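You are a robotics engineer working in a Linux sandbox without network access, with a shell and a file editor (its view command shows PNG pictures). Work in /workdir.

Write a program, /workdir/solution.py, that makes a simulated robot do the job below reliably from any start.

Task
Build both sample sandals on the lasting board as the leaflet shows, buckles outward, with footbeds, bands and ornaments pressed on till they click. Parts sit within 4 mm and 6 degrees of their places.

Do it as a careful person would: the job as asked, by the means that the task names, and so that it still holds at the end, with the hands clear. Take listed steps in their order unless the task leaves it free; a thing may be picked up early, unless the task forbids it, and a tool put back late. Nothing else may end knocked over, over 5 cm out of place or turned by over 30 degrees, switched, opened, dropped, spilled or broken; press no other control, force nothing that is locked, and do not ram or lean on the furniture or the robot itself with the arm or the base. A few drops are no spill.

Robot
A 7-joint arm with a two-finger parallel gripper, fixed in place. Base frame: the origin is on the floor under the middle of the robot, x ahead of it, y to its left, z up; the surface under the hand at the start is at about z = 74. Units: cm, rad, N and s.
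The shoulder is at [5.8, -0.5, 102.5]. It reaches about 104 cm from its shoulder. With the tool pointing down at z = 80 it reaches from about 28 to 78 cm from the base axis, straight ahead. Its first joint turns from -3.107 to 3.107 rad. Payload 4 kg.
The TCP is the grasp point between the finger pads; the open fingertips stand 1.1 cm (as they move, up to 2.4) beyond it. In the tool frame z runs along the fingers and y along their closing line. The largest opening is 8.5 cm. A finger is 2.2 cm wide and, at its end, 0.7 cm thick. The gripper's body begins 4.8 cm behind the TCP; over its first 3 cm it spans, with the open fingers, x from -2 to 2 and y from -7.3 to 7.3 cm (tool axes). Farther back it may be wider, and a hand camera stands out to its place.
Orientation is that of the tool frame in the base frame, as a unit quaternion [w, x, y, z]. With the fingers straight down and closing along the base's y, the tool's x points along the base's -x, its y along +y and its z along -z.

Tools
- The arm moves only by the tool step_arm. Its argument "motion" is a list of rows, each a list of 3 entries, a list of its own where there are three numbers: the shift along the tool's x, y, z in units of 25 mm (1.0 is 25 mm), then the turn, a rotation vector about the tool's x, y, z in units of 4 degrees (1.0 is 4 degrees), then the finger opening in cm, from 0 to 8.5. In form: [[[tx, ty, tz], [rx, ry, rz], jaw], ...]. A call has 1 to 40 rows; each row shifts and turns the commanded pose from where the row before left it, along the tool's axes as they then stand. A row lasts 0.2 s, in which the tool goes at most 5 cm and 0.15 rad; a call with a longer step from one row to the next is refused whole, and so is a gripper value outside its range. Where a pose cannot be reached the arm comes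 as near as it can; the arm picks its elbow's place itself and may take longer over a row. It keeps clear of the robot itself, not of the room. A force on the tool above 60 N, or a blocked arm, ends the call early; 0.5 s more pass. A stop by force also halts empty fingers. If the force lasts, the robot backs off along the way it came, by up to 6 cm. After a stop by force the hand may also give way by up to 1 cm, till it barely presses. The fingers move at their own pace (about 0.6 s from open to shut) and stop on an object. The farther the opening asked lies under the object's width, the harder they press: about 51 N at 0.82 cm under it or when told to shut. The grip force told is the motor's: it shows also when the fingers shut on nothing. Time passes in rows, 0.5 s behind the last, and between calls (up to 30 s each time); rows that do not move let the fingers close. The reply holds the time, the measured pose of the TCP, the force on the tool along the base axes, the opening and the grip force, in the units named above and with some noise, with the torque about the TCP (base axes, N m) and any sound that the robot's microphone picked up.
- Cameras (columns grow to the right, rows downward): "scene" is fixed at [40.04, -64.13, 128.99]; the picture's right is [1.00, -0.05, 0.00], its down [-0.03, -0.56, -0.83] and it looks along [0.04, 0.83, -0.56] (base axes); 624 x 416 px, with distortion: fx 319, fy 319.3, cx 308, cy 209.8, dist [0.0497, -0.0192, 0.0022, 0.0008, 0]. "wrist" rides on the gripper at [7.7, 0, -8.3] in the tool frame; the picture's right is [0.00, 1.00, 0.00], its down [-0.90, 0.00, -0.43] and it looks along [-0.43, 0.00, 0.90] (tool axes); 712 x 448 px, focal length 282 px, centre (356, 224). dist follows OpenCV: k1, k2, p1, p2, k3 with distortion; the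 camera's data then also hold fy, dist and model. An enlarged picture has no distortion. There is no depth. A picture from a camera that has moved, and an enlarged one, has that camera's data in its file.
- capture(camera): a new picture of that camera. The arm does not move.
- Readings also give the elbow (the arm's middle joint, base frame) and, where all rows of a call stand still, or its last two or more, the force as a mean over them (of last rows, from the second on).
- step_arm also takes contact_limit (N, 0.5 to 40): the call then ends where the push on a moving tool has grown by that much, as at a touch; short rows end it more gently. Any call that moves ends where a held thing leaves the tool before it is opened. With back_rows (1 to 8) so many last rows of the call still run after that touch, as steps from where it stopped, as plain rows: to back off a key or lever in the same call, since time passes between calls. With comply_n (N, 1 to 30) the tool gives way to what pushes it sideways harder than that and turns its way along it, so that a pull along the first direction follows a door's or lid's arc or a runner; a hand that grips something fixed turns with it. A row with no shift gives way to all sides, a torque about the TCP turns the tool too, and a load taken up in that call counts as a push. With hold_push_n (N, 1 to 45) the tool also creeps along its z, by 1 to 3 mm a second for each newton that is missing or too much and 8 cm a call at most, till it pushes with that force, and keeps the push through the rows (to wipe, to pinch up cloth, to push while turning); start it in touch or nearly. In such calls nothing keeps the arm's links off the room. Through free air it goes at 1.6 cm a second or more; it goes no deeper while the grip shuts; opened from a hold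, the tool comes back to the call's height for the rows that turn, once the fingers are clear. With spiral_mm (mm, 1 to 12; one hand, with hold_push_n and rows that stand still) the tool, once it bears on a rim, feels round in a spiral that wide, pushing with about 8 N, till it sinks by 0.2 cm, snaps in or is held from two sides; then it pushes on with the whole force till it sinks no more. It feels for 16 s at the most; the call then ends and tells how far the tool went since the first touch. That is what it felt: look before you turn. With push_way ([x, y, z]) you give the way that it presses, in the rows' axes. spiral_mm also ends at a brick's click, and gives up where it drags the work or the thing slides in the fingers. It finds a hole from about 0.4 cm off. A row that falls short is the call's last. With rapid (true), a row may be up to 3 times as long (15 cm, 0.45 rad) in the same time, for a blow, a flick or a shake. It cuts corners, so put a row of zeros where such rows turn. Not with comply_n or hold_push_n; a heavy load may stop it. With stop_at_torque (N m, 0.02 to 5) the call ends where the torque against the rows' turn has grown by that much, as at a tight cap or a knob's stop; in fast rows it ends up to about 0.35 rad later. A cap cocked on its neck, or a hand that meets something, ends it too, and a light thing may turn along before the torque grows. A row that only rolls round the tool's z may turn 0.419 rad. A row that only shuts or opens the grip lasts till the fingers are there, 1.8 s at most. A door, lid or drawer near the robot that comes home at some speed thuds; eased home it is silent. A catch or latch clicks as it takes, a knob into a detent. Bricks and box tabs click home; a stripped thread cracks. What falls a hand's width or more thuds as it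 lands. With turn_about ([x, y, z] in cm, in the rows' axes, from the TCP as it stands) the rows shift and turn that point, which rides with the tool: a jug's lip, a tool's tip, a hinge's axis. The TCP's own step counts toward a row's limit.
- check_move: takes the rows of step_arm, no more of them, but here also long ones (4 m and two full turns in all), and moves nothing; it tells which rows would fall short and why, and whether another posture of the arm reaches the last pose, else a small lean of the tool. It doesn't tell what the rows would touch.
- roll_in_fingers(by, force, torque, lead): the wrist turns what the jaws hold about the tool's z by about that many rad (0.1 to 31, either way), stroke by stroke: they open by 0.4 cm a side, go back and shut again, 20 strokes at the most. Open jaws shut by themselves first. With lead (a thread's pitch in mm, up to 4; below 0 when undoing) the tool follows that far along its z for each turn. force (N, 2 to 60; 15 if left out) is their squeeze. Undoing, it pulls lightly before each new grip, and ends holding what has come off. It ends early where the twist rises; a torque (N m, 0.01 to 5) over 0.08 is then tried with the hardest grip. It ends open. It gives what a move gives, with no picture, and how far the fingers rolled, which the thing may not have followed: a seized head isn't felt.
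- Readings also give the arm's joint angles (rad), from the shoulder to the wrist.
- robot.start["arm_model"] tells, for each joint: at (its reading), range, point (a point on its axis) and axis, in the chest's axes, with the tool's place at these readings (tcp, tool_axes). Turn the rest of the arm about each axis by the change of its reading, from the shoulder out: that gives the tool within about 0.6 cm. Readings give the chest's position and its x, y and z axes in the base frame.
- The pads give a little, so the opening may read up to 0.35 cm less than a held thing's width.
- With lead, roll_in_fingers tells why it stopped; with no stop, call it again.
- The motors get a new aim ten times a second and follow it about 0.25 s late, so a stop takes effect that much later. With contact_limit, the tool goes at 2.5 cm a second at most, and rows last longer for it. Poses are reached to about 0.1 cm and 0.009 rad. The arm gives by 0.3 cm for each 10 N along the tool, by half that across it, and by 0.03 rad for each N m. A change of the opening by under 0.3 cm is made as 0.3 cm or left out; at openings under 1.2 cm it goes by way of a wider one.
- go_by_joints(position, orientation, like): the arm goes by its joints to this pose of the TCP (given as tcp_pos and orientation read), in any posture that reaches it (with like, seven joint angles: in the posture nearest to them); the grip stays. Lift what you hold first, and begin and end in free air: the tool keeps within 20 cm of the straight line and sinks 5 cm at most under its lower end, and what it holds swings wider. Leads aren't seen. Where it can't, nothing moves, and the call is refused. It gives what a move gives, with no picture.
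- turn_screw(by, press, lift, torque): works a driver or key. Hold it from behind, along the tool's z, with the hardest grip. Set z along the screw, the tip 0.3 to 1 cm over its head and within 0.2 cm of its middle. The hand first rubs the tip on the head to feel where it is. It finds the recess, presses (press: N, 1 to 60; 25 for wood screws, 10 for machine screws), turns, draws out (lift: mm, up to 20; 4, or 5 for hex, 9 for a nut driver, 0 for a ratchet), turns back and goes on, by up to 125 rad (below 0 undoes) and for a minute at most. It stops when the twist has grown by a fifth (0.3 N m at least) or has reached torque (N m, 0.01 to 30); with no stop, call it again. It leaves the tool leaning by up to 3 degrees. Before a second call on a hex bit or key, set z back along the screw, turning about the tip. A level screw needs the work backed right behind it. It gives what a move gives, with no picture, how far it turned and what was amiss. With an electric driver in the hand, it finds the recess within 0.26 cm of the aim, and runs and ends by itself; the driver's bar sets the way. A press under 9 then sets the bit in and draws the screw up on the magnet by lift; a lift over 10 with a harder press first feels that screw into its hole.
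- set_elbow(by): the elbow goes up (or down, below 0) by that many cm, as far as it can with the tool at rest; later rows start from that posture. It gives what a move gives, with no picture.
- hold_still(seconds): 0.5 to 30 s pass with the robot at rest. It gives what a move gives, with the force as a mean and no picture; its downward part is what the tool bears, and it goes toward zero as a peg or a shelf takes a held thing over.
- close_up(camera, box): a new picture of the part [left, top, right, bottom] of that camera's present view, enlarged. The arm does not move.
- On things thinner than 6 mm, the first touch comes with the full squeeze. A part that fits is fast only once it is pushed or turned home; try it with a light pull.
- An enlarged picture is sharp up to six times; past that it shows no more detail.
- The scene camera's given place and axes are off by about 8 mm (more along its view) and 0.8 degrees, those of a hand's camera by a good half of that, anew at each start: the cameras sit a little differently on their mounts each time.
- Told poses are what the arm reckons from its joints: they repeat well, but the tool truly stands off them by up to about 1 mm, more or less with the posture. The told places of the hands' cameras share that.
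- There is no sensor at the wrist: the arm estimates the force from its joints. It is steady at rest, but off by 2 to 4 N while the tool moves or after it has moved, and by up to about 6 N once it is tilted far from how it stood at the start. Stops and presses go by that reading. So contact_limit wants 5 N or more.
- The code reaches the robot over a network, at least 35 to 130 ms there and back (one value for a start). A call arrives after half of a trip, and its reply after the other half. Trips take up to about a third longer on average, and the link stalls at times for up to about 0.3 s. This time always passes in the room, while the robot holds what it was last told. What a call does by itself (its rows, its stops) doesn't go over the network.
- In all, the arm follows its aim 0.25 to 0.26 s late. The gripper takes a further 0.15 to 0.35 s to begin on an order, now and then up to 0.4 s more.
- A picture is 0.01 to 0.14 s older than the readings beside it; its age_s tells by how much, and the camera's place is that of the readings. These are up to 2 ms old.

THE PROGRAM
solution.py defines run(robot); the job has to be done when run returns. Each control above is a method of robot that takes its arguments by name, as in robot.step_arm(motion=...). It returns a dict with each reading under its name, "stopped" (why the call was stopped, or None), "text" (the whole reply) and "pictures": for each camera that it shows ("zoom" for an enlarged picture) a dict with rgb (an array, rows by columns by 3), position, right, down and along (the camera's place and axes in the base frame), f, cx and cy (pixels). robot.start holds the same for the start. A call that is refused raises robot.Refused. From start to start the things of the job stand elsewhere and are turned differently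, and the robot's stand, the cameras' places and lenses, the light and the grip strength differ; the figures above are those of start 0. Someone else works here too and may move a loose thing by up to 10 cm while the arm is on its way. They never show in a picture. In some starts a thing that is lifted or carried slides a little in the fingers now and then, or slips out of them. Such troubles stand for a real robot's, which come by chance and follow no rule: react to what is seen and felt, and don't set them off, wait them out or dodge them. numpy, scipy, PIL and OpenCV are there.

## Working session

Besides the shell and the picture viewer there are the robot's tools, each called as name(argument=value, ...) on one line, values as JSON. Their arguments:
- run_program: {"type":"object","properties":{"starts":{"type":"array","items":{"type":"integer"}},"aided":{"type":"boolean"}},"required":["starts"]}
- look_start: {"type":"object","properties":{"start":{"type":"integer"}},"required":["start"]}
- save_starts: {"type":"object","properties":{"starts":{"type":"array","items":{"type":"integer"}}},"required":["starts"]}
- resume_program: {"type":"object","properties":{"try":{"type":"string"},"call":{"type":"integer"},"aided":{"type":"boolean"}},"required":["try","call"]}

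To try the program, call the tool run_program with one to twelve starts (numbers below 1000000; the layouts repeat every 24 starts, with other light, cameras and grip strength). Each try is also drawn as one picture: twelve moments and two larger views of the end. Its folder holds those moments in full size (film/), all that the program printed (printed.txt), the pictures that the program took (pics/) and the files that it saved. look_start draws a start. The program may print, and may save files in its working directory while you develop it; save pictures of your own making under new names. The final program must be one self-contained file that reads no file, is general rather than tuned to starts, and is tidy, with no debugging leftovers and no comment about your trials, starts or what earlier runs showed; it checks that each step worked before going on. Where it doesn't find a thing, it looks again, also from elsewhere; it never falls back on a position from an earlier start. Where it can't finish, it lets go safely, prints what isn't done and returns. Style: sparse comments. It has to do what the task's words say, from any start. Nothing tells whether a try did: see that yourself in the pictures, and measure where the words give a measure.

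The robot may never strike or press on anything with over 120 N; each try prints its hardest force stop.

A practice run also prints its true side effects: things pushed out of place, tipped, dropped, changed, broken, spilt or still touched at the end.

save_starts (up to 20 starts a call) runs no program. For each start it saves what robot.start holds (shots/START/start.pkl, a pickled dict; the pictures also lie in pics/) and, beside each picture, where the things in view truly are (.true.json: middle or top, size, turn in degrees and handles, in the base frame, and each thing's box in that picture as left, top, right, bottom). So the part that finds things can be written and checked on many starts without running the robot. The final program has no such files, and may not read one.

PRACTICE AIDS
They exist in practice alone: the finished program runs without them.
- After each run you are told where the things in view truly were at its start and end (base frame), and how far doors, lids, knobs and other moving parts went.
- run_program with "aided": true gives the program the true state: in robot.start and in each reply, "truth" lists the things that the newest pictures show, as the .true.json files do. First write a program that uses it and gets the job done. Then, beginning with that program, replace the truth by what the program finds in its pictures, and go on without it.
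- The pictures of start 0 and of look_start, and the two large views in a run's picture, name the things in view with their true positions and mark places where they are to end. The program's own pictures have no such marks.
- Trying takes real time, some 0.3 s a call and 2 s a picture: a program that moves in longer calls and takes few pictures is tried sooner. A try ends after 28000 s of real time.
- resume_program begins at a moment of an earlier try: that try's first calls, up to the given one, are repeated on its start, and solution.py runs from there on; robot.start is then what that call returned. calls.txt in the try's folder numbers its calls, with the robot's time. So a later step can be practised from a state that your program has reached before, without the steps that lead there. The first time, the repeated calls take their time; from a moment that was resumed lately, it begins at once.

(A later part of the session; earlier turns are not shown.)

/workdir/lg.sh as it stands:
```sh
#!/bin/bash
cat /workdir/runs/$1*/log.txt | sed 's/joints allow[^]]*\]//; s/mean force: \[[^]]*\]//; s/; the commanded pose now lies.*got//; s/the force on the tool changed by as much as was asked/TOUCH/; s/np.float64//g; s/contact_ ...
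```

run_program(starts=[48,49,50,51,52,53,54,55])

```text
start 48: the program ran to its end; ended at 1039 s after 557 calls; force stops 0; side effects: none; picture: runs/037_start48/film.png
truly, at the start (base frame, cm): left outsole middle [63.0, 10.5, 75.1], turned 92.0 degrees; left midsole middle [72.7, 58.9, 74.5], turned 88.0 degrees; right outsole middle [62.1, 45.8, 75.1], turned 93.0 degrees; right midsole middle [70.6, 0.4, 74.5], turned 90.0 degrees; left footbed middle [62.9, -18.4, 74.5], turned -37.0 degrees; toe band middle [47.1, 7.7, 75.0], turned 7.0 degrees; flower ornament middle [46.6, 44.9, 74.5], turned -92.0 degrees; buckle band middle [41.3, 54.1, 75.0], turned -56.0 degrees; instep band middle [36.6, 1.7, 75.1], turned 54.0 degrees; concho ornament middle [46.0, 15.3, 74.5], turned 112.0 degrees; right footbed middle [61.8, 74.9, 74.5], turned 46.0 degrees; toe band middle [43.9, 73.1, 75.0], turned 171.0 degrees; flower ornament middle [45.0, 28.5, 74.5], turned 168.0 degrees; buckle band middle [51.4, -0.9, 75.0], turned -91.0 degrees; instep band middle [46.4, 66.1, 75.1], turned 105.0 degrees; concho ornament middle [50.8, 53.7, 74.5], turned -17.0 degrees
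truly, at the end (base frame, cm): left outsole middle [62.2, 22.8, 76.7], turned 90.0 degrees; left midsole middle [62.2, 22.8, 76.9], turned 90.0 degrees; right outsole middle [62.0, 33.4, 76.7], turned 90.0 degrees; right midsole middle [62.0, 33.4, 76.9], turned 90.0 degrees; left footbed middle [62.2, 22.8, 78.0], turned 90.0 degrees; toe band middle [55.5, 23.1, 79.8], turned 90.0 degrees; flower ornament middle [55.5, 23.1, 81.8], turned -90.0 degrees; buckle band middle [59.4, 22.7, 80.1], turned 90.0 degrees; instep band middle [63.3, 22.7, 80.8], turned 90.0 degrees; concho ornament middle [63.3, 22.7, 83.8], turned 81.0 degrees; right footbed middle [62.0, 33.4, 78.0], turned 90.0 degrees; toe band middle [55.4, 33.2, 79.8], turned 90.0 degrees; flower ornament middle [55.4, 33.2, 81.8], turned 135.0 degrees; buckle band middle [59.3, 33.5, 80.1], turned 90.0 degrees; instep band middle [63.2, 33.5, 80.8], turned 90.0 degrees; concho ornament middle [63.2, 33.5, 83.8], turned -42.0 degrees
right instep band: the arm stopped on its way: the held thing left the tool; the commanded pose is now the measured one
Both sandals are built.

start 49: the program ran to its end; ended at 1043 s after 532 calls; force stops 0; side effects: none; picture: runs/037_start49/film.png
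truly, at the start (base frame, cm): left outsole middle [68.3, -4.7, 75.1], turned 91.0 degrees; left midsole middle [70.6, 40.9, 74.5], turned -96.0 degrees; right outsole middle [70.0, 30.0, 75.1], turned 92.0 degrees; right midsole middle [66.8, -16.8, 74.5], turned 85.0 degrees; left footbed middle [71.2, -31.2, 74.5], turned 103.0 degrees; toe band middle [53.2, -3.9, 76.0], turned 121.0 degrees; flower ornament middle [39.5, 41.1, 74.5], turned -6.0 degrees; buckle band middle [51.2, 60.5, 75.0], turned -168.0 degrees; instep band middle [69.9, -38.0, 75.2], turned -172.0 degrees; concho ornament middle [41.5, -14.4, 74.5], turned 82.0 degrees; right footbed middle [75.6, 60.5, 74.5], turned 99.0 degrees; toe band middle [51.7, 45.7, 75.0], turned 84.0 degrees; flower ornament middle [50.0, 23.0, 74.5], turned 124.0 degrees; buckle band middle [48.5, -12.9, 75.0], turned -40.0 degrees; instep band middle [39.7, 52.0, 75.1], turned 145.0 degrees; concho ornament middle [53.6, 33.1, 74.5], turned 84.0 degrees
truly, at the end (base frame, cm): left outsole middle [67.2, 7.7, 76.7], turned 90.0 degrees; left midsole middle [67.1, 7.8, 76.9], turned 90.0 degrees; right outsole middle [67.1, 18.3, 76.7], turned 90.0 degrees; right midsole middle [67.2, 18.3, 76.9], turned 90.0 degrees; left footbed middle [67.2, 7.7, 78.0], turned 90.0 degrees; toe band middle [60.5, 7.9, 79.8], turned -90.0 degrees; flower ornament middle [60.5, 7.9, 81.8], turned -45.0 degrees; buckle band middle [64.4, 7.6, 80.1], turned 90.0 degrees; instep band middle [68.3, 7.6, 80.8], turned 90.0 degrees; concho ornament middle [68.3, 7.6, 83.8], turned 131.0 degrees; right footbed middle [67.1, 18.3, 78.0], turned 89.0 degrees; toe band middle [60.5, 18.1, 79.8], turned 89.0 degrees; flower ornament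 middle [60.5, 18.1, 81.8], turned 89.0 degrees; buckle band middle [64.4, 18.4, 80.1], turned 89.0 degrees; instep band middle [68.3, 18.4, 80.8], turned 89.0 degrees; concho ornament middle [68.3, 18.4, 83.8], turned 84.0 degrees
right midsole: the arm stopped on its way: the held thing left the tool; the commanded pose is now the measured one
right midsole: the arm stopped in row 5: the held thing left the tool; the commanded pose is now the measured one
left footbed: the arm stopped on its way: the held thing left the tool; the commanded pose is now the measured one
Both sandals are built.

start 50: the program ran to its end; ended at 758 s after 427 calls; force stops 0; side effects: none; picture: runs/037_start50/film.png
truly, at the start (base frame, cm): left outsole middle [64.9, 4.9, 75.1], turned 85.0 degrees; left midsole middle [59.8, 53.3, 74.5], turned 82.0 degrees; right outsole middle [65.6, 40.5, 75.1], turned 90.0 degrees; right midsole middle [63.4, -7.0, 74.5], turned 88.0 degrees; left footbed middle [76.8, -23.1, 74.5], turned -119.0 degrees; toe band middle [45.2, 6.0, 76.0], turned 87.0 degrees; flower ornament middle [46.5, 23.7, 74.5], turned 94.0 degrees; buckle band middle [37.9, 61.7, 75.0], turned 141.0 degrees; instep band middle [50.9, -19.8, 75.1], turned -137.0 degrees; concho ornament middle [50.2, 6.6, 74.5], turned 87.0 degrees; right footbed middle [56.1, 67.1, 74.5], turned -105.0 degrees; toe band middle [42.3, 50.5, 75.0], turned -12.0 degrees; flower ornament middle [36.6, -3.9, 74.5], turned -28.0 degrees; buckle band middle [47.7, -9.2, 75.0], turned -74.0 degrees; instep band middle [28.7, 56.1, 75.1], turned 83.0 degrees; concho ornament middle [48.0, 39.7, 74.5], turned 18.0 degrees
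truly, at the end (base frame, cm): left outsole middle [62.1, 17.8, 76.7], turned 90.0 degrees; left midsole middle [62.1, 17.8, 76.9], turned 90.0 degrees; right outsole middle [62.0, 28.2, 76.7], turned 90.0 degrees; right midsole middle [63.4, -7.0, 74.5], turned 88.0 degrees; left footbed middle [73.5, -25.1, 74.5], turned -108.0 degrees; toe band middle [45.2, 6.0, 76.0], turned 87.0 degrees; flower ornament middle [46.5, 23.7, 74.5], turned 94.0 degrees; buckle band middle [37.9, 61.7, 75.0], turned 141.0 degrees; instep band middle [50.9, -19.8, 75.1], turned -137.0 degrees; concho ornament middle [50.2, 6.6, 74.5], turned 87.0 degrees; right footbed middle [56.1, 67.1, 74.5], turned -105.0 degrees; toe band middle [42.3, 50.5, 75.0], turned -12.0 degrees; buckle band middle [47.7, -9.2, 75.0], turned -74.0 degrees; instep band middle [28.7, 56.1, 75.1], turned 83.0 degrees; concho ornament middle [48.0, 39.7, 74.5], turned 18.0 degrees; lasting board middle [62.0, 23.0, 75.0], turned 90.0 degrees
left midsole: the arm stopped in row 4: the held thing left the tool; the commanded pose is now the measured one
left midsole: it was not found
left midsole: it was not found
left midsole: it was not found
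left midsole: it was not found
left midsole: it was not found
left midsole: it was not found
Traceback (most recent call last):
  File "solution.py", line 2239, in run
    builder.add(part)
    ~~~~~~~~~~~^^^^^^
  File "solution.py", line 1851, in add
    raise Trouble(f'the {part.name} would not go on')
<run_path>.Trouble: the left midsole would not go on
Stopped: the left midsole would not go on.
Not done: left midsole, right midsole, left footbed, right footbed, left instep band, right instep band, left buckle band, right buckle band, left toe band, right toe band, left concho, right concho, left flower, right flower.

start 51: the program ran to its end; ended at 888 s after 482 calls; force stops 0; side effects: none; picture: runs/037_start51/film.png
truly, at the start (base frame, cm): left outsole middle [9.2, -60.5, 75.1], turned 2.0 degrees; left midsole middle [59.2, -60.8, 74.5], turned -16.0 degrees; right outsole middle [44.8, -59.2, 75.1], turned -1.0 degrees; right midsole middle [-0.5, -57.5, 74.5], turned -2.0 degrees; left footbed middle [-12.6, -67.2, 74.5], turned 16.0 degrees; toe band middle [12.3, -44.7, 76.0], turned -24.0 degrees; flower ornament middle [54.5, -32.8, 74.5], turned 2.0 degrees; buckle band middle [56.6, -42.5, 75.0], turned -51.0 degrees; instep band middle [-17.2, -43.3, 75.1], turned -145.0 degrees; concho ornament middle [18.8, -39.7, 74.5], turned 167.0 degrees; right footbed middle [74.2, -56.0, 74.5], turned 179.0 degrees; toe band middle [67.5, -37.4, 75.0], turned -104.0 degrees; flower ornament middle [2.0, -40.5, 74.5], turned 119.0 degrees; buckle band middle [-4.7, -41.4, 75.0], turned 1.0 degrees; instep band middle [76.3, -34.7, 75.1], turned -83.0 degrees; concho ornament middle [48.6, -39.5, 74.5], turned -33.0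 degrees
truly, at the end (base frame, cm): left outsole middle [22.7, -57.1, 76.7], turned 0.0 degrees; left midsole middle [22.7, -57.1, 76.9], turned 0.0 degrees; right outsole middle [33.2, -57.1, 76.7], turned 0.0 degrees; right midsole middle [33.2, -57.1, 76.9], turned 0.0 degrees; left footbed middle [22.7, -57.1, 78.0], turned 0.0 degrees; toe band middle [22.9, -50.5, 79.8], turned 0.0 degrees; flower ornament middle [22.9, -50.5, 81.8], turned -89.0 degrees; buckle band middle [22.5, -54.3, 80.1], turned 0.0 degrees; instep band middle [22.6, -58.3, 80.8], turned 0.0 degrees; concho ornament middle [22.6, -58.3, 83.8], turned 152.0 degrees; right footbed middle [33.2, -57.1, 78.0], turned 0.0 degrees; toe band middle [33.0, -50.5, 79.8], turned 0.0 degrees; flower ornament middle [33.0, -50.5, 81.8], turned 0.0 degrees; buckle band middle [33.3, -54.4, 80.1], turned 0.0 degrees; instep band middle [33.3, -58.3, 80.8], turned 0.0 degrees; concho ornament middle [33.3, -58.3, 83.8], turned -70.0 degrees
left outsole: the fingers missed it
left outsole: it has slid in the fingers
Both sandals are built.

start 52: the program ran to its end; ended at 1137 s after 643 calls; force stops 0; side effects: none; picture: runs/037_start52/film.png
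truly, at the start (base frame, cm): left outsole middle [67.7, 4.6, 75.1], turned 87.0 degrees; left midsole middle [70.2, 52.0, 74.5], turned 93.0 degrees; right outsole middle [69.4, 40.7, 75.1], turned 87.0 degrees; right midsole middle [70.3, -5.4, 74.5], turned 89.0 degrees; left footbed middle [68.4, -22.5, 74.5], turned 5.0 degrees; toe band middle [51.5, 7.9, 75.0], turned -32.0 degrees; flower ornament middle [50.3, 24.9, 74.5], turned -167.0 degrees; buckle band middle [37.2, 54.5, 75.0], turned -176.0 degrees; instep band middle [53.1, -11.7, 75.1], turned -24.0 degrees; concho ornament middle [54.5, 36.7, 74.5], turned -125.0 degrees; right footbed middle [74.4, 64.4, 74.5], turned 86.0 degrees; toe band middle [49.2, 52.9, 75.0], turned 139.0 degrees; flower ornament middle [51.8, 0.6, 74.5], turned 177.0 degrees; buckle band middle [57.1, -22.9, 75.0], turned 28.0 degrees; instep band middle [44.7, 62.7, 75.1], turned 64.0 degrees; concho ornament middle [49.5, 41.4, 74.5], turned 108.0 degrees
truly, at the end (base frame, cm): left outsole middle [67.0, 17.8, 76.7], turned 90.0 degrees; left midsole middle [67.0, 17.7, 76.9], turned 90.0 degrees; right outsole middle [67.1, 28.3, 76.7], turned 89.0 degrees; right midsole middle [67.1, 28.3, 76.9], turned 89.0 degrees; left footbed middle [67.0, 17.8, 78.0], turned 90.0 degrees; toe band middle [60.4, 18.0, 79.8], turned 90.0 degrees; flower ornament middle [60.4, 18.0, 81.8], turned -180.0 degrees; buckle band middle [64.2, 17.6, 80.1], turned 90.0 degrees; instep band middle [68.2, 17.6, 80.8], turned 90.0 degrees; concho ornament middle [68.2, 17.6, 83.8], turned -126.0 degrees; right footbed middle [67.1, 28.3, 78.0], turned 89.0 degrees; toe band middle [60.5, 28.2, 79.8], turned 89.0 degrees; flower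 ornament middle [60.5, 28.2, 81.8], turned 134.0 degrees; buckle band middle [64.3, 28.5, 80.1], turned 89.0 degrees; instep band middle [68.3, 28.4, 80.8], turned 89.0 degrees; concho ornament middle [68.3, 28.4, 83.8], turned 107.0 degrees
right outsole: the fingers missed it
right footbed: the arm stopped in row 1: the held thing left the tool; the commanded pose is now the measured one
right footbed: it was not found
right footbed: it sits home, but no click was heard
Both sandals are built.

start 53: the program ran to its end; ended at 1076 s after 568 calls; force stops 0; side effects: none; picture: runs/037_start53/film.png
truly, at the start (base frame, cm): left outsole middle [64.8, -4.5, 75.1], turned 82.0 degrees; left midsole middle [63.5, 41.5, 74.5], turned 90.0 degrees; right outsole middle [66.0, 31.8, 75.1], turned 89.0 degrees; right midsole middle [62.9, -16.1, 74.5], turned -90.0 degrees; left footbed middle [65.7, -30.1, 74.5], turned 95.0 degrees; toe band middle [46.3, -13.3, 75.0], turned 104.0 degrees; flower ornament middle [48.1, -1.9, 74.5], turned 136.0 degrees; buckle band middle [54.7, 53.4, 75.0], turned -21.0 degrees; instep band middle [47.5, -30.4, 75.1], turned -108.0 degrees; concho ornament middle [48.0, -20.5, 74.5], turned -28.0 degrees; right footbed middle [71.2, 56.0, 74.5], turned -120.0 degrees; toe band middle [46.6, 39.7, 75.0], turned -118.0 degrees; flower ornament middle [45.2, 7.1, 74.5], turned -138.0 degrees; buckle band middle [34.8, -14.2, 75.0], turned -153.0 degrees; instep band middle [28.0, 51.2, 75.1], turned -64.0 degrees; concho ornament middle [45.7, 30.6, 74.5], turned -9.0 degrees
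truly, at the end (base frame, cm): left outsole middle [62.1, 7.8, 76.7], turned 90.0 degrees; left midsole middle [62.2, 7.8, 76.9], turned 90.0 degrees; right outsole middle [62.2, 18.2, 76.7], turned 90.0 degrees; right midsole middle [62.2, 18.2, 76.9], turned 91.0 degrees; left footbed middle [62.1, 7.8, 78.0], turned 90.0 degrees; toe band middle [55.5, 8.0, 79.8], turned -90.0 degrees; flower ornament middle [55.5, 8.0, 81.8], turned 135.0 degrees; buckle band middle [59.4, 7.6, 80.1], turned 90.0 degrees; instep band middle [63.3, 7.6, 80.8], turned 90.0 degrees; concho ornament middle [63.3, 7.6, 83.8], turned 33.0 degrees; right footbed middle [62.2, 18.2, 78.0], turned 91.0 degrees; toe band middle [55.5, 17.9, 79.8], turned 91.0 degrees; flower ornament middle [55.5, 17.9, 81.8], turned -180.0 degrees; buckle band middle [59.4, 18.3, 80.1], turned 91.0 degrees; instep band middle [63.3, 18.4, 80.8], turned 91.0 degrees; concho ornament middle [63.3, 18.4, 83.8], turned -8.0 degrees
left outsole: it has slid in the fingers
left outsole: the arm stopped on its way: the held thing left the tool; the commanded pose is now the measured one
left midsole: the fingers missed it
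left instep band: the arm stopped on its way: the held thing left the tool; the commanded pose is now the measured one
right instep band: the arm stopped on its way: the held thing left the tool; the commanded pose is now the measured one
right buckle band: the arm stopped in row 5: the held thing left the tool; the commanded pose is now the measured one
Both sandals are built.

start 54: the program ran to its end; ended at 844 s after 446 calls; force stops 0; side effects: none; picture: runs/037_start54/film.png
truly, at the start (base frame, cm): left outsole middle [67.8, 1.4, 75.1], turned 92.0 degrees; left midsole middle [67.5, 46.5, 74.5], turned 89.0 degrees; right outsole middle [69.8, 36.4, 75.1], turned 91.0 degrees; right midsole middle [70.0, -10.1, 74.5], turned 88.0 degrees; left footbed middle [72.5, -20.6, 74.5], turned 91.0 degrees; toe band middle [52.1, -5.1, 75.0], turned 74.0 degrees; flower ornament middle [51.2, 48.6, 74.5], turned 73.0 degrees; buckle band middle [47.3, 60.9, 75.0], turned 55.0 degrees; instep band middle [61.3, -34.2, 75.1], turned -94.0 degrees; concho ornament middle [50.2, 26.1, 74.5], turned 56.0 degrees; right footbed middle [67.9, 64.4, 74.5], turned 177.0 degrees; toe band middle [43.3, 50.5, 75.0], turned -54.0 degrees; flower ornament middle [44.1, -7.2, 74.5], turned 155.0 degrees; buckle band middle [52.7, -27.1, 75.0], turned 10.0 degrees; instep band middle [53.0, 36.0, 75.1], turned -146.0 degrees; concho ornament middle [52.2, 53.8, 74.5], turned -102.0 degrees
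truly, at the end (base frame, cm): left outsole middle [67.2, 12.7, 76.9], turned 90.0 degrees; left midsole middle [67.2, 12.7, 77.1], turned 90.0 degrees; right outsole middle [67.0, 23.2, 76.7], turned 89.0 degrees; right midsole middle [67.0, 23.2, 76.9], turned 90.0 degrees; left footbed middle [67.2, 12.7, 78.2], turned 90.0 degrees; toe band middle [60.6, 12.9, 79.9], turned -90.0 degrees; flower ornament middle [60.5, 12.9, 81.9], turned 45.0 degrees; buckle band middle [64.4, 12.6, 80.2], turned 90.0 degrees; instep band middle [68.4, 12.6, 81.0], turned 90.0 degrees; concho ornament middle [68.3, 12.6, 84.0], turned 71.0 degrees; right footbed middle [67.0, 23.2, 78.0], turned 90.0 degrees; toe band middle [60.3, 23.1, 79.8], turned 90.0 degrees; flower ornament middle [60.3, 23.1, 81.8], turned -135.0 degrees; buckle band middle [64.2, 23.4, 80.1], turned 90.0 degrees; instep band middle [68.1, 23.4, 80.8], turned 90.0 degrees; concho ornament middle [68.1, 23.4, 83.8], turned -143.0 degrees
Both sandals are built.

start 55: the program ran to its end; ended at 800 s after 458 calls; force stops 0; side effects: none; picture: runs/037_start55/film.png
truly, at the start (base frame, cm): left outsole middle [73.4, 1.5, 75.1], turned 92.0 degrees; left midsole middle [66.6, 48.7, 74.5], turned 91.0 degrees; right outsole middle [68.0, 35.5, 75.1], turned 88.0 degrees; right midsole middle [72.0, -9.5, 74.5], turned 84.0 degrees; left footbed middle [62.4, -19.8, 74.5], turned 88.0 degrees; toe band middle [52.4, 0.5, 76.0], turned 98.0 degrees; flower ornament middle [49.7, 22.3, 74.5], turned 73.0 degrees; buckle band middle [49.9, 46.2, 75.0], turned -82.0 degrees; instep band middle [55.5, -32.7, 75.1], turned 143.0 degrees; concho ornament middle [49.8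, 16.6, 74.5], turned 160.0 degrees; right footbed middle [67.8, 58.2, 74.5], turned 90.0 degrees; toe band middle [53.0, 35.2, 75.0], turned 63.0 degrees; flower ornament middle [53.7, -10.1, 74.5], turned 123.0 degrees; buckle band middle [72.2, -30.3, 75.0], turned 79.0 degrees; instep band middle [63.9, 70.3, 75.1], turned 95.0 degrees; concho ornament middle [49.8, 27.0, 74.5], turned 90.0 degrees
truly, at the end (base frame, cm): left outsole middle [67.1, 12.9, 76.7], turned 90.0 degrees; left midsole middle [67.2, 12.9, 76.9], turned 90.0 degrees; right outsole middle [67.1, 23.2, 76.7], turned 89.0 degrees; right midsole middle [67.0, 23.2, 76.9], turned 89.0 degrees; left footbed middle [67.1, 12.9, 78.0], turned 90.0 degrees; toe band middle [60.5, 13.1, 79.8], turned 90.0 degrees; flower ornament middle [60.5, 13.1, 81.8], turned 45.0 degrees; buckle band middle [64.3, 12.7, 80.1], turned 90.0 degrees; instep band middle [68.3, 12.7, 80.8], turned 90.0 degrees; concho ornament middle [68.3, 12.7, 83.8], turned 174.0 degrees; right footbed middle [67.1, 23.2, 78.0], turned 89.0 degrees; toe band middle [60.5, 23.1, 79.8], turned -91.0 degrees; flower ornament middle [60.5, 23.1, 81.8], turned 89.0 degrees; buckle band middle [64.3, 23.4, 80.1], turned 89.0 degrees; instep band middle [68.3, 23.4, 80.8], turned 89.0 degrees; concho ornament middle [68.3, 23.4, 83.8], turned 104.0 degrees
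The right concho went on, but was not seen to sit right at the end.
Both sandals are built.
```

```bash
cd /workdir; python3 seq.py 037; ./lg.sh 037_start50 | grep -v 'keys\|view \|swing' | awk '{n=substr($1,2)+0; if(n>=76&&n<=175)print}' | cut -c1-200 | head -90
```

```text
037_start48 rins@249:pdp!SLIP@276 (z76.5 t102 0.97)pwdptP.
037_start49 rmid@96:p!SLIP@104 (z74.1 t0 0.93)p!SLIP@125 (z74.0 t0 0.92)pt. | lfoo@158:p!SLIP@166 (z74.1 t0 0.97)ptP. | rfoo@206:DptP..
037_start50 lmid@78:p!SLIP@92 !NF@118 !NF@169 (z74.1 t0 0.86)D!NF@268 !NF@317 !NF@367 !NF@422 
037_start51 lout@38:p!MISS@46 (z74.1 t2 0.93)p!SLID@70 (z74.1 t0 0.88)pt.
037_start52 rout@56:p!MISS@63 (z74.0 t1 0.98)pt. | rfoo@171:DptP.!SLIP@222 f!NF@257 (z77.5 t0 0.98).. | rins@367:pwdptP.
037_start53 lout@37:p!SLID@48 !SLIP@50 (z76.1 t0 0.94)pt. | lmid@103:p!MISS@110 (z74.0 t0 0.99)pt. | lins@239:pdp!SLIP@261 ptP. | rins@291:p!SLIP@302 pdptP. | rbuc@369:p!SLIP@378 pwdptP.
037_start54 lbuc@225:pwdptP. | rbuc@261:pwdptP.
037_start55 rins@195:pwdptgFP.
[76]  s 3  [64.54, 28.38, 78.34] F [-1.4, -1.0, 2.9] gap 6.99 0.2   
[77]  s 4  [64.56, 28.33, 84.84] F [-1.9, -1.3, 0.3] gap 6.99 0.0  
[78] inspect [-0.05 0.02 -0.07 | -0.0 0.1 0.1] 0.9
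[78] miss 0.06 0.09 False
[78] CHECKPOINT right outsole
[78] advance left midsole (59.78,53.38,74.00 y82.1 t0.0) direct 1.04 here 0.49 final 0.13
[78] pick [ 2.52 -0.2   2.45] width 5.59 lean 21.0
[79]  s 3  [64.55, 28.35, 84.83] F [-1.9, -1.2, 0.6] gap 6.99 0.0   
[81] sight (59.78,53.38,74.00 y82.1 t0.0) (59.71,53.35,74.00 y82.1 t0.0) 1.0
[82]  s 1  [62.18, 52.8, 82.0] F [-0.4, 0.9, 1.7] gap 6.99 0.0  
[83]  s 14 {'cl': 6} [62.22, 52.84, 76.4] F [-0.2, 0.2, 2.8] gap 6.99 0.0  
[84]  s 3  [62.21, 52.84, 76.39] F [-0.5, 0.1, 3.3] gap 5.63 38.1   
[85]  s 5  [62.24, 52.81, 82.79] F [-2.1, 0.1, 1.2] gap 5.63 38.5  
[85] hover [ 3.1 -7.5 -7.4]
[88] in hand 0 [0.01 0.01 -0.02 | -0.0 0.3 -0.1] 0.97
[88] hover [ 1.8 -7.5 -4.1]
[90] in hand 0 [-0.01 0.00 0.02 | 0.1 -0.1 -0.2] 0.97
[90] base (61.97,22.98,73.98 y90.0 t0.0) [0.03 0.02 0.00 | -0.0 -0.0 0.0] 0.99
[91]  s 4  [64.56, 17.58, 83.17] F [-1.6, 1.6, 1.3] gap 5.63 38.4  
[92]  s 7 {'cl': 6} [64.57, 17.62, 82.05] F [-1.2, 1.7, 2.3] gap 4.6 0.1 stopped in row 4: the held thing left the tool; the commanded pose is now the measured one  stopped in row 4: the held thing le
[92] TROUBLE the arm stopped in row 4: the held thing left the tool; the commanded pose is now the measured one
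[93]  s 2  [64.64, 17.58, 85.08] F [0.2, 1.3, -0.2] gap 4.6 0.0  
[93] CHECKPOINT left midsole
[94]  s 3  [64.62, 17.59, 85.06] F [0.3, 1.1, 0.0] gap 8.49 0.0   
[98] board [-0.02 -0.01 0.00 | -0.0 0.0 -0.0] 0.94
[98] peaks
[98] peaks
[100] peaks
[102] peaks
[105] peaks
[107] peaks
[109] peaks
[112] peaks
[114] peaks ([55.6, 17.6], 0.08)
[118] TROUBLE it was not found
[118] CHECKPOINT left midsole
[119]  s 3  [43.13, 15.84, 105.96] F [0.2, 0.4, 1.4] gap 8.49 0.0   
[123] board [-0.01 0.01 0.00 | -0.0 -0.0 -0.1] 0.89
[125] identify left flower (46.49,23.70,74.00 y93.9 t0.0) 1.0
[127] identify right concho (47.95,39.74,74.00 y90.1 t0.0) 0.92
[129] identify left concho (50.22,6.56,74.00 y100.1 t0.0) 0.97
[131] identify left toe band (45.24,6.02,74.00 y86.7 t0.0) 1.0
[133] identify right buckle band (49.79,-8.53,75.00 y-74.0 t90.0) 0.99
[135] identify right flower (36.61,-3.90,74.00 y106.6 t0.0) 1.0
[137] identify left instep band (52.96,-21.95,75.10 y43.2 t90.0) 1.0
[137] peaks
[137] peaks
[142] identify left buckle band (36.54,59.97,75.00 y-38.7 t90.0) 0.99
[144] identify right instep band (25.72,56.51,75.10 y-97.3 t90.0) 0.97
[146] identify right toe band (42.65,52.46,75.00 y168.3 t90.0) 0.96
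[146] peaks
[149] peaks
[152] peaks
[155] peaks
[157] peaks
[158] go_by_joints REFUSED it found no way there; nothing moved
[159] go_by_joints REFUSED it found no way there; nothing moved
[160] go_by_joints REFUSED it found no way there; nothing moved
[161] go_by_joints REFUSED it found no way there; nothing moved
[162]  s 3  [16.66, 2.51, 102.4] F [-1.3, 0.3, 1.5] gap 8.49 0.1  
[163] peaks
[166] peaks
[169] TROUBLE it was not found
[169] CHECKPOINT left midsole
[170]  s 3  [75.07, 42.76, 102.38] F [-0.3, 1.8, 0.5] gap 8.49 0.0   
[174] board [0.01 0.00 0.00 | -0.0 0.0 -0.0] 0.95
```

```bash
cd /workdir; ./lg.sh 037_start52 | grep -v 'keys\|view \|swing' | awk '/advance right footbed/{f=1} /advance left instep/{f=0} f' | cut -c1-200 | head -120
```

```text
[171] advance right footbed (74.55,64.44,74.00 y86.6 t0.0) direct inf here inf final 0.17
[171] drag (67.07,64.56,77.67 y-43.4 t147.0) [ -7.  -12.1   0. ]
[172]  s 3  [69.54, 17.55, 86.13] F [0.0, -1.0, 1.4] gap 0.94 0.1   
[174] sight (74.55,64.44,74.00 y86.6 t0.0) (74.61,64.35,74.00 y86.4 t0.0) 0.88
[175]  s 1  [67.18, 64.53, 83.18] F [0.1, -0.6, -0.1] gap 0.94 0.0  
[176]  s 12 {'cl': 6} [67.12, 64.49, 78.67] F [-0.1, -1.2, 1.3] gap 0.94 0.0  
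[177]  s 12 {'cl': 6} [67.22, 64.59, 77.76] F [-0.6, -1.1, 1.0] gap 0.83 0.2 stopped in row 12: TOUCH
[178]  s 6 {'cl': 6} [67.22, 64.53, 77.76] F [-1.3, -1.2, 0.4] gap 0.83 0.1 stopped in row 6: TOUCH
[179]  s 1  [67.23, 64.54, 77.76] F [0.0, -1.2, 3.5] gap 0.83 0.1  
[180]  s 24  [60.09, 52.41, 77.76] F [-0.3, 0.3, 4.3] gap 0.83 0.0  
[181]  s 2  [60.09, 52.26, 81.02] F [-1.3, -1.3, -0.2] gap 0.83 0.0  
[182]  s 3  [60.14, 52.28, 81.05] F [-1.3, -1.0, -0.5] gap 8.53 0.0   
[184] CHECKPOINT right footbed
[184] advance right footbed (67.55,53.49,74.00 y95.7 t0.0) direct 1.69 here 0.78 final 0.17
[184] pick [-5.31 -0.    2.  ] width 7.42 lean 21.0
[185]  s 3  [56.07, 37.05, 102.91] F [-0.9, -0.8, -1.3] gap 8.53 0.0   
[187] sight (67.55,53.49,74.00 y95.7 t0.0) (67.50,53.48,74.01 y95.6 t0.0) 0.88
[188]  s 1  [62.21, 52.98, 81.53] F [0.6, -0.1, 1.1] gap 8.53 0.1  
[189]  s 14 {'cl': 6} [62.23, 52.93, 75.91] F [-1.0, 0.1, 1.4] gap 8.53 0.1  
[190]  s 3  [62.28, 52.95, 76.06] F [-0.5, -1.4, 3.2] gap 7.49 46.3   
[191]  s 5  [62.23, 52.94, 82.39] F [-0.1, 0.0, -0.5] gap 7.49 46.2  
[191] hover [ 3.1  7.5 -9. ]
[194] in hand 0 [0.07 0.03 -0.12 | 0.1 -0.5 -0.1] 0.97
[194] hover [ 1.   7.5 -3.4]
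[196] in hand 0 [0.01 0.00 -0.00 | 0.1 -0.2 0.0] 0.96
[196] base (67.08,28.29,76.46 y89.7 t0.1) [-0.02 0.01 0.02 | 0.0 -0.0 0.0] 0.67
[196] base (67.08,28.29,76.46 y89.7 t0.1) [-0.03 0.01 0.03 | 0.0 -0.0 0.0] 0.67
[196] base (67.08,28.29,76.46 y89.7 t0.1) [-0.03 0.00 0.04 | 0.0 -0.0 0.0] 0.67
[197]  s 4  [61.83, 28.35, 82.84] F [-0.5, 0.1, -0.2] gap 7.49 45.8  
[198]  s 7 {'cl': 6} [61.79, 28.4, 80.44] F [0.4, -0.5, -0.3] gap 7.49 45.8  
[199]  s 2  [61.8, 28.38, 80.43] F [0.5, -0.5, -0.2] gap 7.49 46.0   
[200]  s 8 {'cl': 6} [61.8, 28.42, 79.56] F [-0.1, -0.8, 1.5] gap 7.49 46.6 stopped in row 8: TOUCH
[200] touched [0.02 0.07 0.15]
[201]  s 4  [61.81, 28.43, 79.51] F [-2.0, -2.3, 9.1] gap 7.49 46.4  
[202]  s 4  [61.82, 28.42, 79.47] F [-4.5, -2.6, 16.0] gap 7.49 46.5  
[203]  s 4  [61.84, 28.43, 79.42] F [-4.5, -4.1, 24.2] gap 7.49 46.3  
[204]  s 4  [61.86, 28.44, 79.27] F [-4.9, -3.2, 27.6] gap 7.49 48.1  
[205]  s 3  [61.87, 28.45, 79.25] F [-5.1, -3.5, 30.6] gap 7.49 47.8  
[206]  s 4  [61.92, 28.44, 78.57] F [-0.6, -2.3, 29.1] gap 7.49 46.8  
[207]  s 3  [61.96, 28.47, 78.69] F [-0.3, -0.7, 4.0] gap 7.49 46.8  
[207] pressed [ 0.18  0.12 -0.72]
[208]  s 3  [61.93, 28.45, 78.51] F [0.8, -0.3, -0.1] gap 8.5 0.0   
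[209]  s 4  [61.95, 28.49, 85.11] F [0.5, 0.4, 0.4] gap 8.5 0.1  
[210] inspect [0.08 0.06 0.18 | 0.0 0.0 -0.2] 0.99
[210] miss 0.13 0.18 False
[210] CHECKPOINT right footbed
[211]  s 3  [61.95, 28.49, 85.1] F [0.5, 0.4, 0.7] gap 0.86 0.1   
[213]  s 2  [68.56, 28.32, 82.64] F [-0.9, -0.2, 0.3] gap 0.86 0.1  
[214]  s 14 {'cl': 6} [68.58, 28.3, 81.08] F [-1.1, -0.2, 1.8] gap 0.86 0.1 stopped in row 14: TOUCH
[215]  s 3 {'cl': 6} [68.59, 28.31, 81.08] F [-1.1, 0.0, 1.1] gap 0.86 0.0 stopped in row 3: TOUCH
[216]  s 4  [68.6, 28.32, 81.06] F [-4.6, -1.7, 9.6] gap 0.86 0.1  
[217]  s 4  [68.61, 28.32, 81.06] F [-5.2, -2.3, 15.5] gap 0.86 0.1  
[218]  s 4  [68.72, 28.23, 81.02] F [-3.7, -4.0, 22.2] gap 0.0 8.8  
[219]  s 4  [68.75, 28.23, 80.98] F [-6.6, -4.6, 30.6] gap 0.0 9.5  
[220]  s 4  [68.71, 28.19, 80.91] F [-8.2, -5.1, 35.5] gap 0.0 9.3   heard: snap
[221]  s 4  [68.73, 28.17, 80.95] F [-0.2, -0.3, -0.3] gap 0.22 0.1  
[222]  s 4  [68.69, 28.18, 81.01] F [-0.7, -0.1, -0.8] gap 0.94 1.4 stopped in row 1: the held thing left the tool; the commanded pose is now the measured one  stopped in row 1: the held thing left th
[222] TROUBLE the arm stopped in row 1: the held thing left the tool; the commanded pose is now the measured one
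[223]  s 2  [68.68, 28.2, 84.04] F [-1.0, -0.4, 0.2] gap 0.86 0.0  
[223] CHECKPOINT right footbed
[224]  s 3  [68.69, 28.19, 84.02] F [0.2, -0.1, 0.9] gap 8.53 0.0   
[228] board [-0.03 0.05 0.00 | 0.0 0.0 0.1] 1.0
[228] peaks
[228] peaks ([61.9, 20.5], 0.1)
[236] fallen ((1.0), (0.17), (0.26)) ((1.0), (0.17), (0.23))
[236] study right footbed [65.23, 18.26, 75.0] [230, 232, 234, 236] (66.55,25.11,78.33 y-116.7 t0.3) 0.17
[236] CHECKPOINT study
[238] peaks
[241] peaks
[243] peaks
[246] peaks
[248] peaks
[250] peaks
[254] peaks
[257] TROUBLE it was not found
[257] CHECKPOINT right footbed
[258]  s 3  [69.9, 2.48, 102.08] F [-0.2, 0.2, 0.6] gap 8.53 0.1   
[262] board [-0.02 -0.02 0.00 | 0.0 0.0 0.0] 1.0
[264] identify left flower (50.38,24.96,74.00 y103.1 t0.0) 1.0
[268] identify left toe band (52.61,9.56,75.00 y148.1 t90.0) 0.97
[270] identify right flower (51.90,0.56,74.00 y131.7 t0.0) 1.0
[272] identify left instep band (54.42,-9.07,75.10 y155.7 t90.0) 0.97
[274] identify right buckle band (56.18,-20.93,75.00 y27.8 t90.0) 0.96
[276] identify left concho (54.60,36.77,74.00 y90.7 t0.0) 1.0
[278] identify right concho (49.56,41.49,74.00 y90.4 t0.0) 0.86
[280] identify right toe band (47.95,51.50,75.00 y-40.6 t90.0) 0.88
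[282] peaks ([65.0, 18.6], 0.43)
[290] fallen ((1.0), (0.98), (1.48)) ((0.98), (0.29), (0.47)) ((1.0), (0.17), (0.23)) ((1.0), (0.17), (0.23))
[290] study right footbed [62.26, 20.66, 75.0] [284, 286, 288, 290] (67.18,28.35,77.49 y89.8 t0.2) 0.98
[290] CHECKPOINT study
[297] identify right instep band (42.09,64.05,75.10 y-115.7 t90.0) 0.93
[299] identify left buckle band (37.46,52.37,75.00 y3.8 t90.0) 0.95
[300]  s 3  [37.67, 49.35, 93.75] F [-0.7, -0.2, 0.0] gap 0.86 0.0   
[302]  s 2  [68.59, 28.37, 82.46] F [-0.7, -1.7, -0.6] gap 0.86 0.1  
[303]  s 14 {'cl': 6} [68.55, 28.46, 80.96] F [-1.0, -0.1, 1.7] gap 0.65 0.1 stopped in row 14: TOUCH
[304]  s 4 {'cl': 6} [68.53, 28.44, 80.96] F [-1.4, -0.4, 0.9] gap 0.76 0.0 stopped in row 4: TOUCH
[305]  s 4  [68.53, 28.45, 80.95] F [-4.5, -1.9, 8.4] gap 0.76 0.3  
[306]  s 4  [68.53, 28.45, 80.95] F [-5.6, -2.8, 15.4] gap 0.76 0.5  
[307]  s 4  [68.54, 28.45, 80.95] F [-7.2, -3.9, 22.5] gap 0.79 0.4  
[308]  s 4  [68.56, 28.46, 80.94] F [-8.7, -3.7, 28.8] gap 0.79 1.2  
[309]  s 4  [68.55, 28.46, 80.94] F [-7.9, -4.4, 35.2] gap 0.79 1.5  
[310]  s 4  [68.56, 28.46, 80.94] F [-8.7, -4.9, 43.6] gap 0.79 1.8  
[311]  s 3  [68.62, 28.44, 80.96] F [-2.1, 0.0, 3.0] gap 0.76 0.0 stopped in row 3: the arm was blocked (hand on something outside); the commanded pose is now the measured one  stops so far: 1 stopped
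[312]  s 1  [68.63, 28.44, 80.96] F [-2.4, -0.4, 3.2] gap 0.76 0.3   stops so far: 1
[313]  s 4  [68.68, 28.48, 87.33] F [-0.5, -0.5, -0.3] gap 0.76 0.2   stops so far: 1
[314]  s 3  [68.69, 28.47, 87.3] F [-0.7, -0.8, 0.5] gap 8.53 0.1    stops so far: 1
[315] inspect [0.13 0.06 0.05 | 0.1 -0.1 0.1] 0.98
[315] miss 0.15 0.07 False
[315] CHECKPOINT right footbed
[316]  s 3  [68.69, 28.47, 87.3] F [-0.8, -0.8, 0.5] gap 0.86 0.0    stops so far: 1
[318]  s 2  [68.55, 28.36, 82.55] F [-1.0, -1.1, 0.9] gap 0.86 0.0   stops so far: 1
[319]  s 14 {'cl': 6} [68.58, 28.41, 80.97] F [-2.7, -2.0, 5.4] gap 0.86 0.2   stops so far: 1
[320]  s 3  [68.58, 28.4, 80.96] F [-3.1, -2.7, 11.2] gap 0.86 0.0   stops so far: 1
[321]  s 4  [68.57, 28.4, 80.96] F [-5.4, -2.8, 17.4] gap 0.86 0.0   stops so far: 1
[322]  s 4  [68.57, 28.4, 80.96] F [-6.0, -3.5, 23.3] gap 0.86 0.0   stops so far: 1
[323]  s 4  [68.65, 28.46, 80.93] F [-4.6, -2.2, 29.5] gap 0.83 0.0   stops so far: 1
[324]  s 4  [68.65, 28.51, 80.93] F [-8.0, -2.8, 38.0] gap 0.83 0.7   stops so far: 1
[325]  s 4  [68.67, 28.51, 80.9] F [-10.2, -4.1, 45.8] gap 0.83 1.3   stops so far: 1
[326]  s 4  [68.67, 28.5, 80.95] F [-3.4, -2.0, 3.4] gap 0.79 0.1 stopped in row 4: the arm was blocked (hand on something outside); the commanded pose is now the measured one  stops so far: 2 stopped
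[327]  s 1  [68.69, 28.51, 80.95] F [-3.9, -1.6, 4.5] gap 0.79 0.4   stops so far: 2
```

```bash
cd /workdir
./lg.sh 037_start54 | grep -v 'keys\|view \|swing' | awk '/advance left outsole/{f=1} /advance right midsole/{f=0} f' | cut -c1-170; for r in runs/03[567]_*; do echo -n "$(basename $r) "; awk '/advance/{p=$3" "$4} /touched/&&(p~/outsole|midsole|footbed/){sub(/.*touched/,""); printf "%s%s ", substr(p,1,1) substr(p,index(p," ")+1,1), $0}' $r/log.txt | sed 's/\[ *[-0-9.]* *[-0-9.]* */[/g'; echo; done
```

```text
[40] advance left outsole (67.75,1.22,74.00 y91.9 t0.0) direct 0.96 here 0.48 final 0.48
[40] pick [ 2.6  -0.18  2.19] width 5.59 lean -0.0
[41]  s 3  [58.06, -37.81, 90.94] F [-0.5, 0.3, 1.0] gap 6.98 0.0   
[43] sight (67.75,1.22,74.00 y91.9 t0.0) (67.67,1.33,74.00 y91.9 t0.0) 0.83
[44]  s 1  [70.28, 1.24, 81.75] F [-0.1, -0.2, 0.6] gap 7.06 0.0  
[45]  s 14 {'cl': 6} [70.23, 1.27, 76.2] F [-0.1, 0.3, 1.2] gap 6.98 0.0  
[46]  s 3  [70.3, 1.23, 76.38] F [-0.3, -0.4, 3.6] gap 4.97 17.1   
[47]  s 5  [70.24, 1.26, 82.78] F [0.6, -0.1, -1.3] gap 4.97 16.6  
[47] hover [ 0.2 -7.5 -8. ]
[50] in hand 12 [0.16 -0.03 -0.12 | 0.2 -0.6 -0.2] 0.8
[50] hover [ 0.2 -7.5 -3.3]
[52] in hand 12 [-0.01 -0.03 -0.05 | -0.1 0.1 -0.1] 0.85
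[52] base (67.00,17.91,74.00 y89.8 t0.0) [0.02 0.00 0.04 | -0.1 -0.0 -0.1] 0.86
[53]  s 4  [69.5, 12.45, 81.28] F [0.7, 1.1, -1.7] gap 4.97 16.7  
[54]  s 7 {'cl': 6} [69.53, 12.46, 78.71] F [1.6, -0.3, -0.4] gap 4.97 16.9  
[55]  s 2  [69.53, 12.46, 78.71] F [1.6, -0.4, -0.4] gap 4.97 16.8   
[56]  s 7 {'cl': 6} [69.57, 12.47, 78.14] F [-0.5, 0.6, 0.8] gap 4.97 17.2 stopped in row 7: TOUCH
[56] touched [0.09 0.01 0.19]
[57]  s 3  [69.57, 12.47, 78.14] F [-0.4, 0.5, 0.6] gap 6.98 0.1   
[58]  s 4  [69.54, 12.44, 84.57] F [0.2, 0.1, 0.2] gap 6.98 0.0  
[59] inspect [0.01 -0.04 -0.09 | -0.1 0.0 0.1] 0.85
[59] miss 0.05 0.09 False
[59] CHECKPOINT left outsole
[59] advance right outsole (69.83,36.33,74.00 y91.0 t0.0) direct 1.26 here 0.6 final 0.48
[59] pick [2.58 0.2  2.39] width 5.59 lean 14.0
[60]  s 3  [69.54, 12.44, 84.56] F [0.2, 0.1, 0.4] gap 6.98 0.0   
[62] sight (69.83,36.33,74.00 y91.0 t0.0) (69.69,36.28,74.00 y91.1 t0.0) 0.91
[63]  s 1  [72.28, 36.52, 81.93] F [0.4, -0.2, 0.2] gap 6.98 0.0  
[64]  s 14 {'cl': 6} [72.21, 36.5, 76.37] F [0.0, -0.8, 0.9] gap 6.98 0.2  
[65]  s 3  [72.23, 36.53, 76.51] F [0.6, 0.1, 2.9] gap 4.97 17.5   
[66]  s 5  [72.17, 36.52, 82.89] F [0.8, -0.6, -0.4] gap 4.97 16.8  
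[66] hover [ 2.2  7.5 -7.7]
[69] in hand 0 [0.13 -0.06 -0.08 | -0.1 0.1 0.2] 0.88
[69] hover [ 1.   7.5 -3.1]
[71] in hand 12 [0.01 -0.00 -0.04 | -0.1 -0.2 -0.0] 0.86
[71] base (67.02,17.92,74.04 y89.8 t0.1) [-0.02 -0.00 0.01 | 0.0 0.0 -0.0] 1.0
[72]  s 4  [69.46, 23.22, 81.42] F [-0.2, -0.1, -1.1] gap 4.97 17.5  
[73]  s 7 {'cl': 6} [69.43, 23.23, 78.84] F [-1.0, 1.5, -1.4] gap 4.97 17.1  
[74]  s 2  [69.42, 23.24, 78.85] F [-1.0, 1.5, -1.3] gap 4.97 17.2   
[75]  s 7 {'cl': 6} [69.5, 23.3, 78.31] F [1.1, 0.3, 0.2] gap 4.97 16.7 stopped in row 7: TOUCH
[75] touched [0.05 0.06 0.21]
[76]  s 3  [69.42, 23.25, 78.31] F [1.1, -0.2, 0.5] gap 6.98 0.1   
[77]  s 4  [69.45, 23.19, 84.84] F [0.0, 0.4, 0.5] gap 6.98 0.1  
[78] inspect [-0.04 -0.01 -0.07 | -0.0 0.1 0.1] 0.82
[78] miss 0.04 0.08 False
[78] CHECKPOINT right outsole
[78] advance left midsole (67.51,46.37,74.00 y88.3 t0.0) direct 0.93 here 0.4 final 0.13
[78] pick [ 2.52 -0.2   2.45] width 5.59 lean 21.0
[79]  s 3  [69.46, 23.21, 84.84] F [0.0, 0.3, 0.3] gap 6.98 0.1   
[81] sight (67.51,46.37,74.00 y88.3 t0.0) (67.53,46.42,74.00 y88.3 t0.0) 1.0
[82]  s 1  [70.05, 46.18, 82.03] F [-0.4, -0.1, 1.5] gap 6.98 0.0  
[83]  s 14 {'cl': 6} [70.07, 46.14, 76.33] F [0.9, -0.2, 0.1] gap 6.98 0.1  
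[84]  s 3  [70.02, 46.17, 76.43] F [0.4, -0.3, -0.1] gap 5.65 36.9   
[85]  s 5  [70.06, 46.13, 82.87] F [0.0, 0.2, 0.2] gap 5.65 36.6  
[85] hover [ 3.1 -7.5 -7.4]
[88] in hand 0 [-0.06 -0.01 -0.07 | -0.0 0.2 0.1] 0.96
[88] hover [ 1.9 -7.5 -4.1]
[90] in hand 0 [-0.00 -0.00 0.01 | 0.0 -0.2 -0.1] 1.0
[90] base (67.00,17.91,74.05 y89.8 t0.0) [-0.03 -0.02 0.00 | -0.0 0.0 0.1] 0.87
[91]  s 4  [69.51, 12.44, 83.3] F [0.3, 0.4, -0.2] gap 5.65 36.5  
[92]  s 7 {'cl': 6} [69.5, 12.37, 80.77] F [-0.6, 0.1, 0.3] gap 5.65 37.0  
[93]  s 2  [69.51, 12.38, 80.81] F [-0.6, 0.2, 0.3] gap 5.65 36.6   
[94]  s 15 {'cl': 6} [69.6, 12.42, 78.83] F [0.0, -0.1, 3.2] gap 5.65 37.0  
[94] touched [ 0.06 -0.02  0.07]
[95]  s 3  [69.59, 12.42, 78.83] F [0.3, -0.1, 1.1] gap 7.06 0.1   
[96]  s 4  [69.52, 12.45, 85.07] F [0.1, -0.8, 0.0] gap 7.06 0.0  
[97] inspect [0.04 0.02 0.06 | 0.0 -0.1 -0.2] 0.92
[97] miss 0.07 0.08 False
[97] CHECKPOINT left midsole
035_start19 lo [0.27] ro [0.33] lm [0.12] rm [1.06] lf [0.27] rf [0.12] 
035_start21 ro [0.36] lm [-0.12] rm [-0.02] lf [0.28] rf [0.17] 
035_start25 lo [0.24] ro [0.16] lm [0.05] rm [0.19] lf [0.19] rf [0.22] 
035_start28 lo [0.06] ro [0.13] lm [-0.01] rm [0.  ] lf [0.24] rf [0.19] 
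035_start46 lo [0.3 ] ro [0.27] lm [0.  ] rm [-0.01] lf [0.18] rf [0.1 ] 
035_start7 lo [0.22] ro [0.23] lm [0.02] rm [0.15] lf [0.21] rf [0.17] 
036_start15 lo [0.34] ro [0.11] lm [0.19] rm [0.17] lf [0.4 ] rf [0.23] 
036_start20 lo [0.26] ro [0.3 ] lm [0.05] rm [0.16] lf [0.23] rf [0.2 ] 
036_start23 lo [0.01] ro [0.11] lm [-0.  ] rm [0.13] lf [0.27] rf [0.2 ] 
036_start9 lo [0.19] ro [0.16] lm [0.05] rm [0.15] lf [0.24] rf [0.17] 
037_start48 lo [0.17] ro [0.28] lm [-0.04] rm [0.04] lf [0.16] rf [0.04] 
037_start49 lo [0.47] ro [0.2 ] lm [0.08] rm [0.13] lf [0.29] rf [0.16] 
037_start50 lo [0.26] ro [0.24] 
037_start51 lo [0.07] ro [0.23] lm [-0.  ] rm [0.2 ] lf [0.16] rf [0.17] 
037_start52 lo [0.19] ro [0.23] lm [0.15] rm [0.13] lf [0.23] rf [0.15] 
037_start53 lo [0.09] ro [0.32] lm [0.12] rm [0.11] lf [0.19] rf [0.19] 
037_start54 lo [0.19] ro [0.21] lm [0.07] rm [0.14] lf [0.21] rf [0.18] 
037_start55 lo [0.2 ] ro [0.27] lm [0.02] rm [0.16] lf [0.2 ] rf [0.21] 
```

```bash
cd /workdir; grep -h "check" runs/037_start55/log.txt | cut -c1-120; grep -h "leaflet" runs/037_*/log.txt
```

```text
[456] check left footbed [0.07 0.09 0.06 | 0.1 0.2 -0.4] 0.85
[456] check right footbed [0.05 0.03 0.08 | 0.1 0.2 -0.8] 0.9
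[456] check left instep band [-0.09 -0.13 0.02 | 0.0 0.0 -0.4] 0.85
[456] check right instep band [0.05 -0.30 -0.05 | 0.0 -0.0 179.0] 0.92
[456] check left buckle band [-0.12 -0.07 0.07 | -0.2 -0.0 -0.0] 0.78
[456] check right buckle band [0.11 0.07 0.01 | -0.1 -0.1 -1.4] 0.79
[456] check left toe band [-0.12 -0.12 0.09 | 0.3 -0.1 -179.7] 0.79
[456] check right toe band [0.09 0.07 0.07 | 0.1 0.1 -0.6] 0.9
[456] check left concho [-0.08 -0.08 0.03 | 0.1 0.1 -165.2] 0.83
[456] check right concho [-0.23 -0.18 -0.03 | -0.0 -0.1 14.2] 0.45
[456] check left flower [-0.10 -0.13 0.07 | -0.3 0.1 179.7] 0.94
[456] check right flower [0.06 0.09 0.05 | 0.1 0.0 -0.4] 0.88
[456] check left footbed [0.09 0.13 0.09 | 0.0 0.2 -0.3] 0.9
[456] check right footbed [0.07 0.03 0.08 | 0.0 0.2 -0.8] 0.87
[456] check left instep band [-0.12 -0.10 0.02 | 0.0 0.1 -0.1] 0.97
[456] check right instep band [0.04 -0.20 -0.05 | 0.0 -0.0 -179.7] 0.69
[456] check left buckle band [-0.14 -0.10 0.08 | -0.2 -0.0 -0.3] 0.88
[456] check right buckle band [0.12 -0.12 -0.00 | -0.0 -0.1 -0.6] 0.81
[456] check left toe band [-0.13 -0.14 0.09 | -0.3 0.1 179.8] 0.76
[456] check right toe band [0.10 0.08 0.07 | 0.1 0.1 -0.7] 0.79
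[456] check left concho [-0.12 -0.11 0.04 | 0.1 0.1 -165.2] 0.88
[456] check right concho [-0.15 -0.17 -0.03 | -0.0 -0.1 14.2] 0.4
[456] check left flower [-0.12 -0.15 0.07 | -0.3 0.1 179.7] 0.97
[456] check right flower [0.09 0.11 0.06 | 0.1 0.0 -0.6] 0.96
[5] leaflet (41.04,28.65,74.00 y89.8 t0.0) 0.87
[17] leaflet (41.03,28.12,74.00 y89.9 t0.0) 0.92
[5] leaflet (46.52,12.47,74.00 y89.6 t0.0) 0.89
[17] leaflet (46.01,13.10,74.00 y90.1 t0.0) 0.65
[7] leaflet (42.57,22.67,74.00 y90.9 t0.0) 0.9
[19] leaflet (41.48,23.06,74.00 y90.8 t0.0) 0.87
[5] leaflet (28.03,-35.43,74.00 y0.3 t0.0) 0.99
[17] leaflet (27.96,-36.17,74.00 y-0.3 t0.0) 0.8
[5] leaflet (45.40,22.75,74.00 y90.5 t0.0) 0.93
[17] leaflet (45.80,23.46,74.00 y90.3 t0.0) 0.94
[5] leaflet (40.43,13.71,74.00 y90.2 t0.0) 0.88
[17] leaflet (41.08,12.94,74.00 y90.4 t0.0) 0.75
[5] leaflet (46.55,19.11,74.00 y89.8 t0.0) 1.0
[17] leaflet (46.07,18.08,74.00 y89.9 t0.0) 0.83
[5] leaflet (46.27,17.63,74.00 y90.2 t0.0) 0.91
[17] leaflet (46.07,18.21,74.00 y89.9 t0.0) 0.73
```

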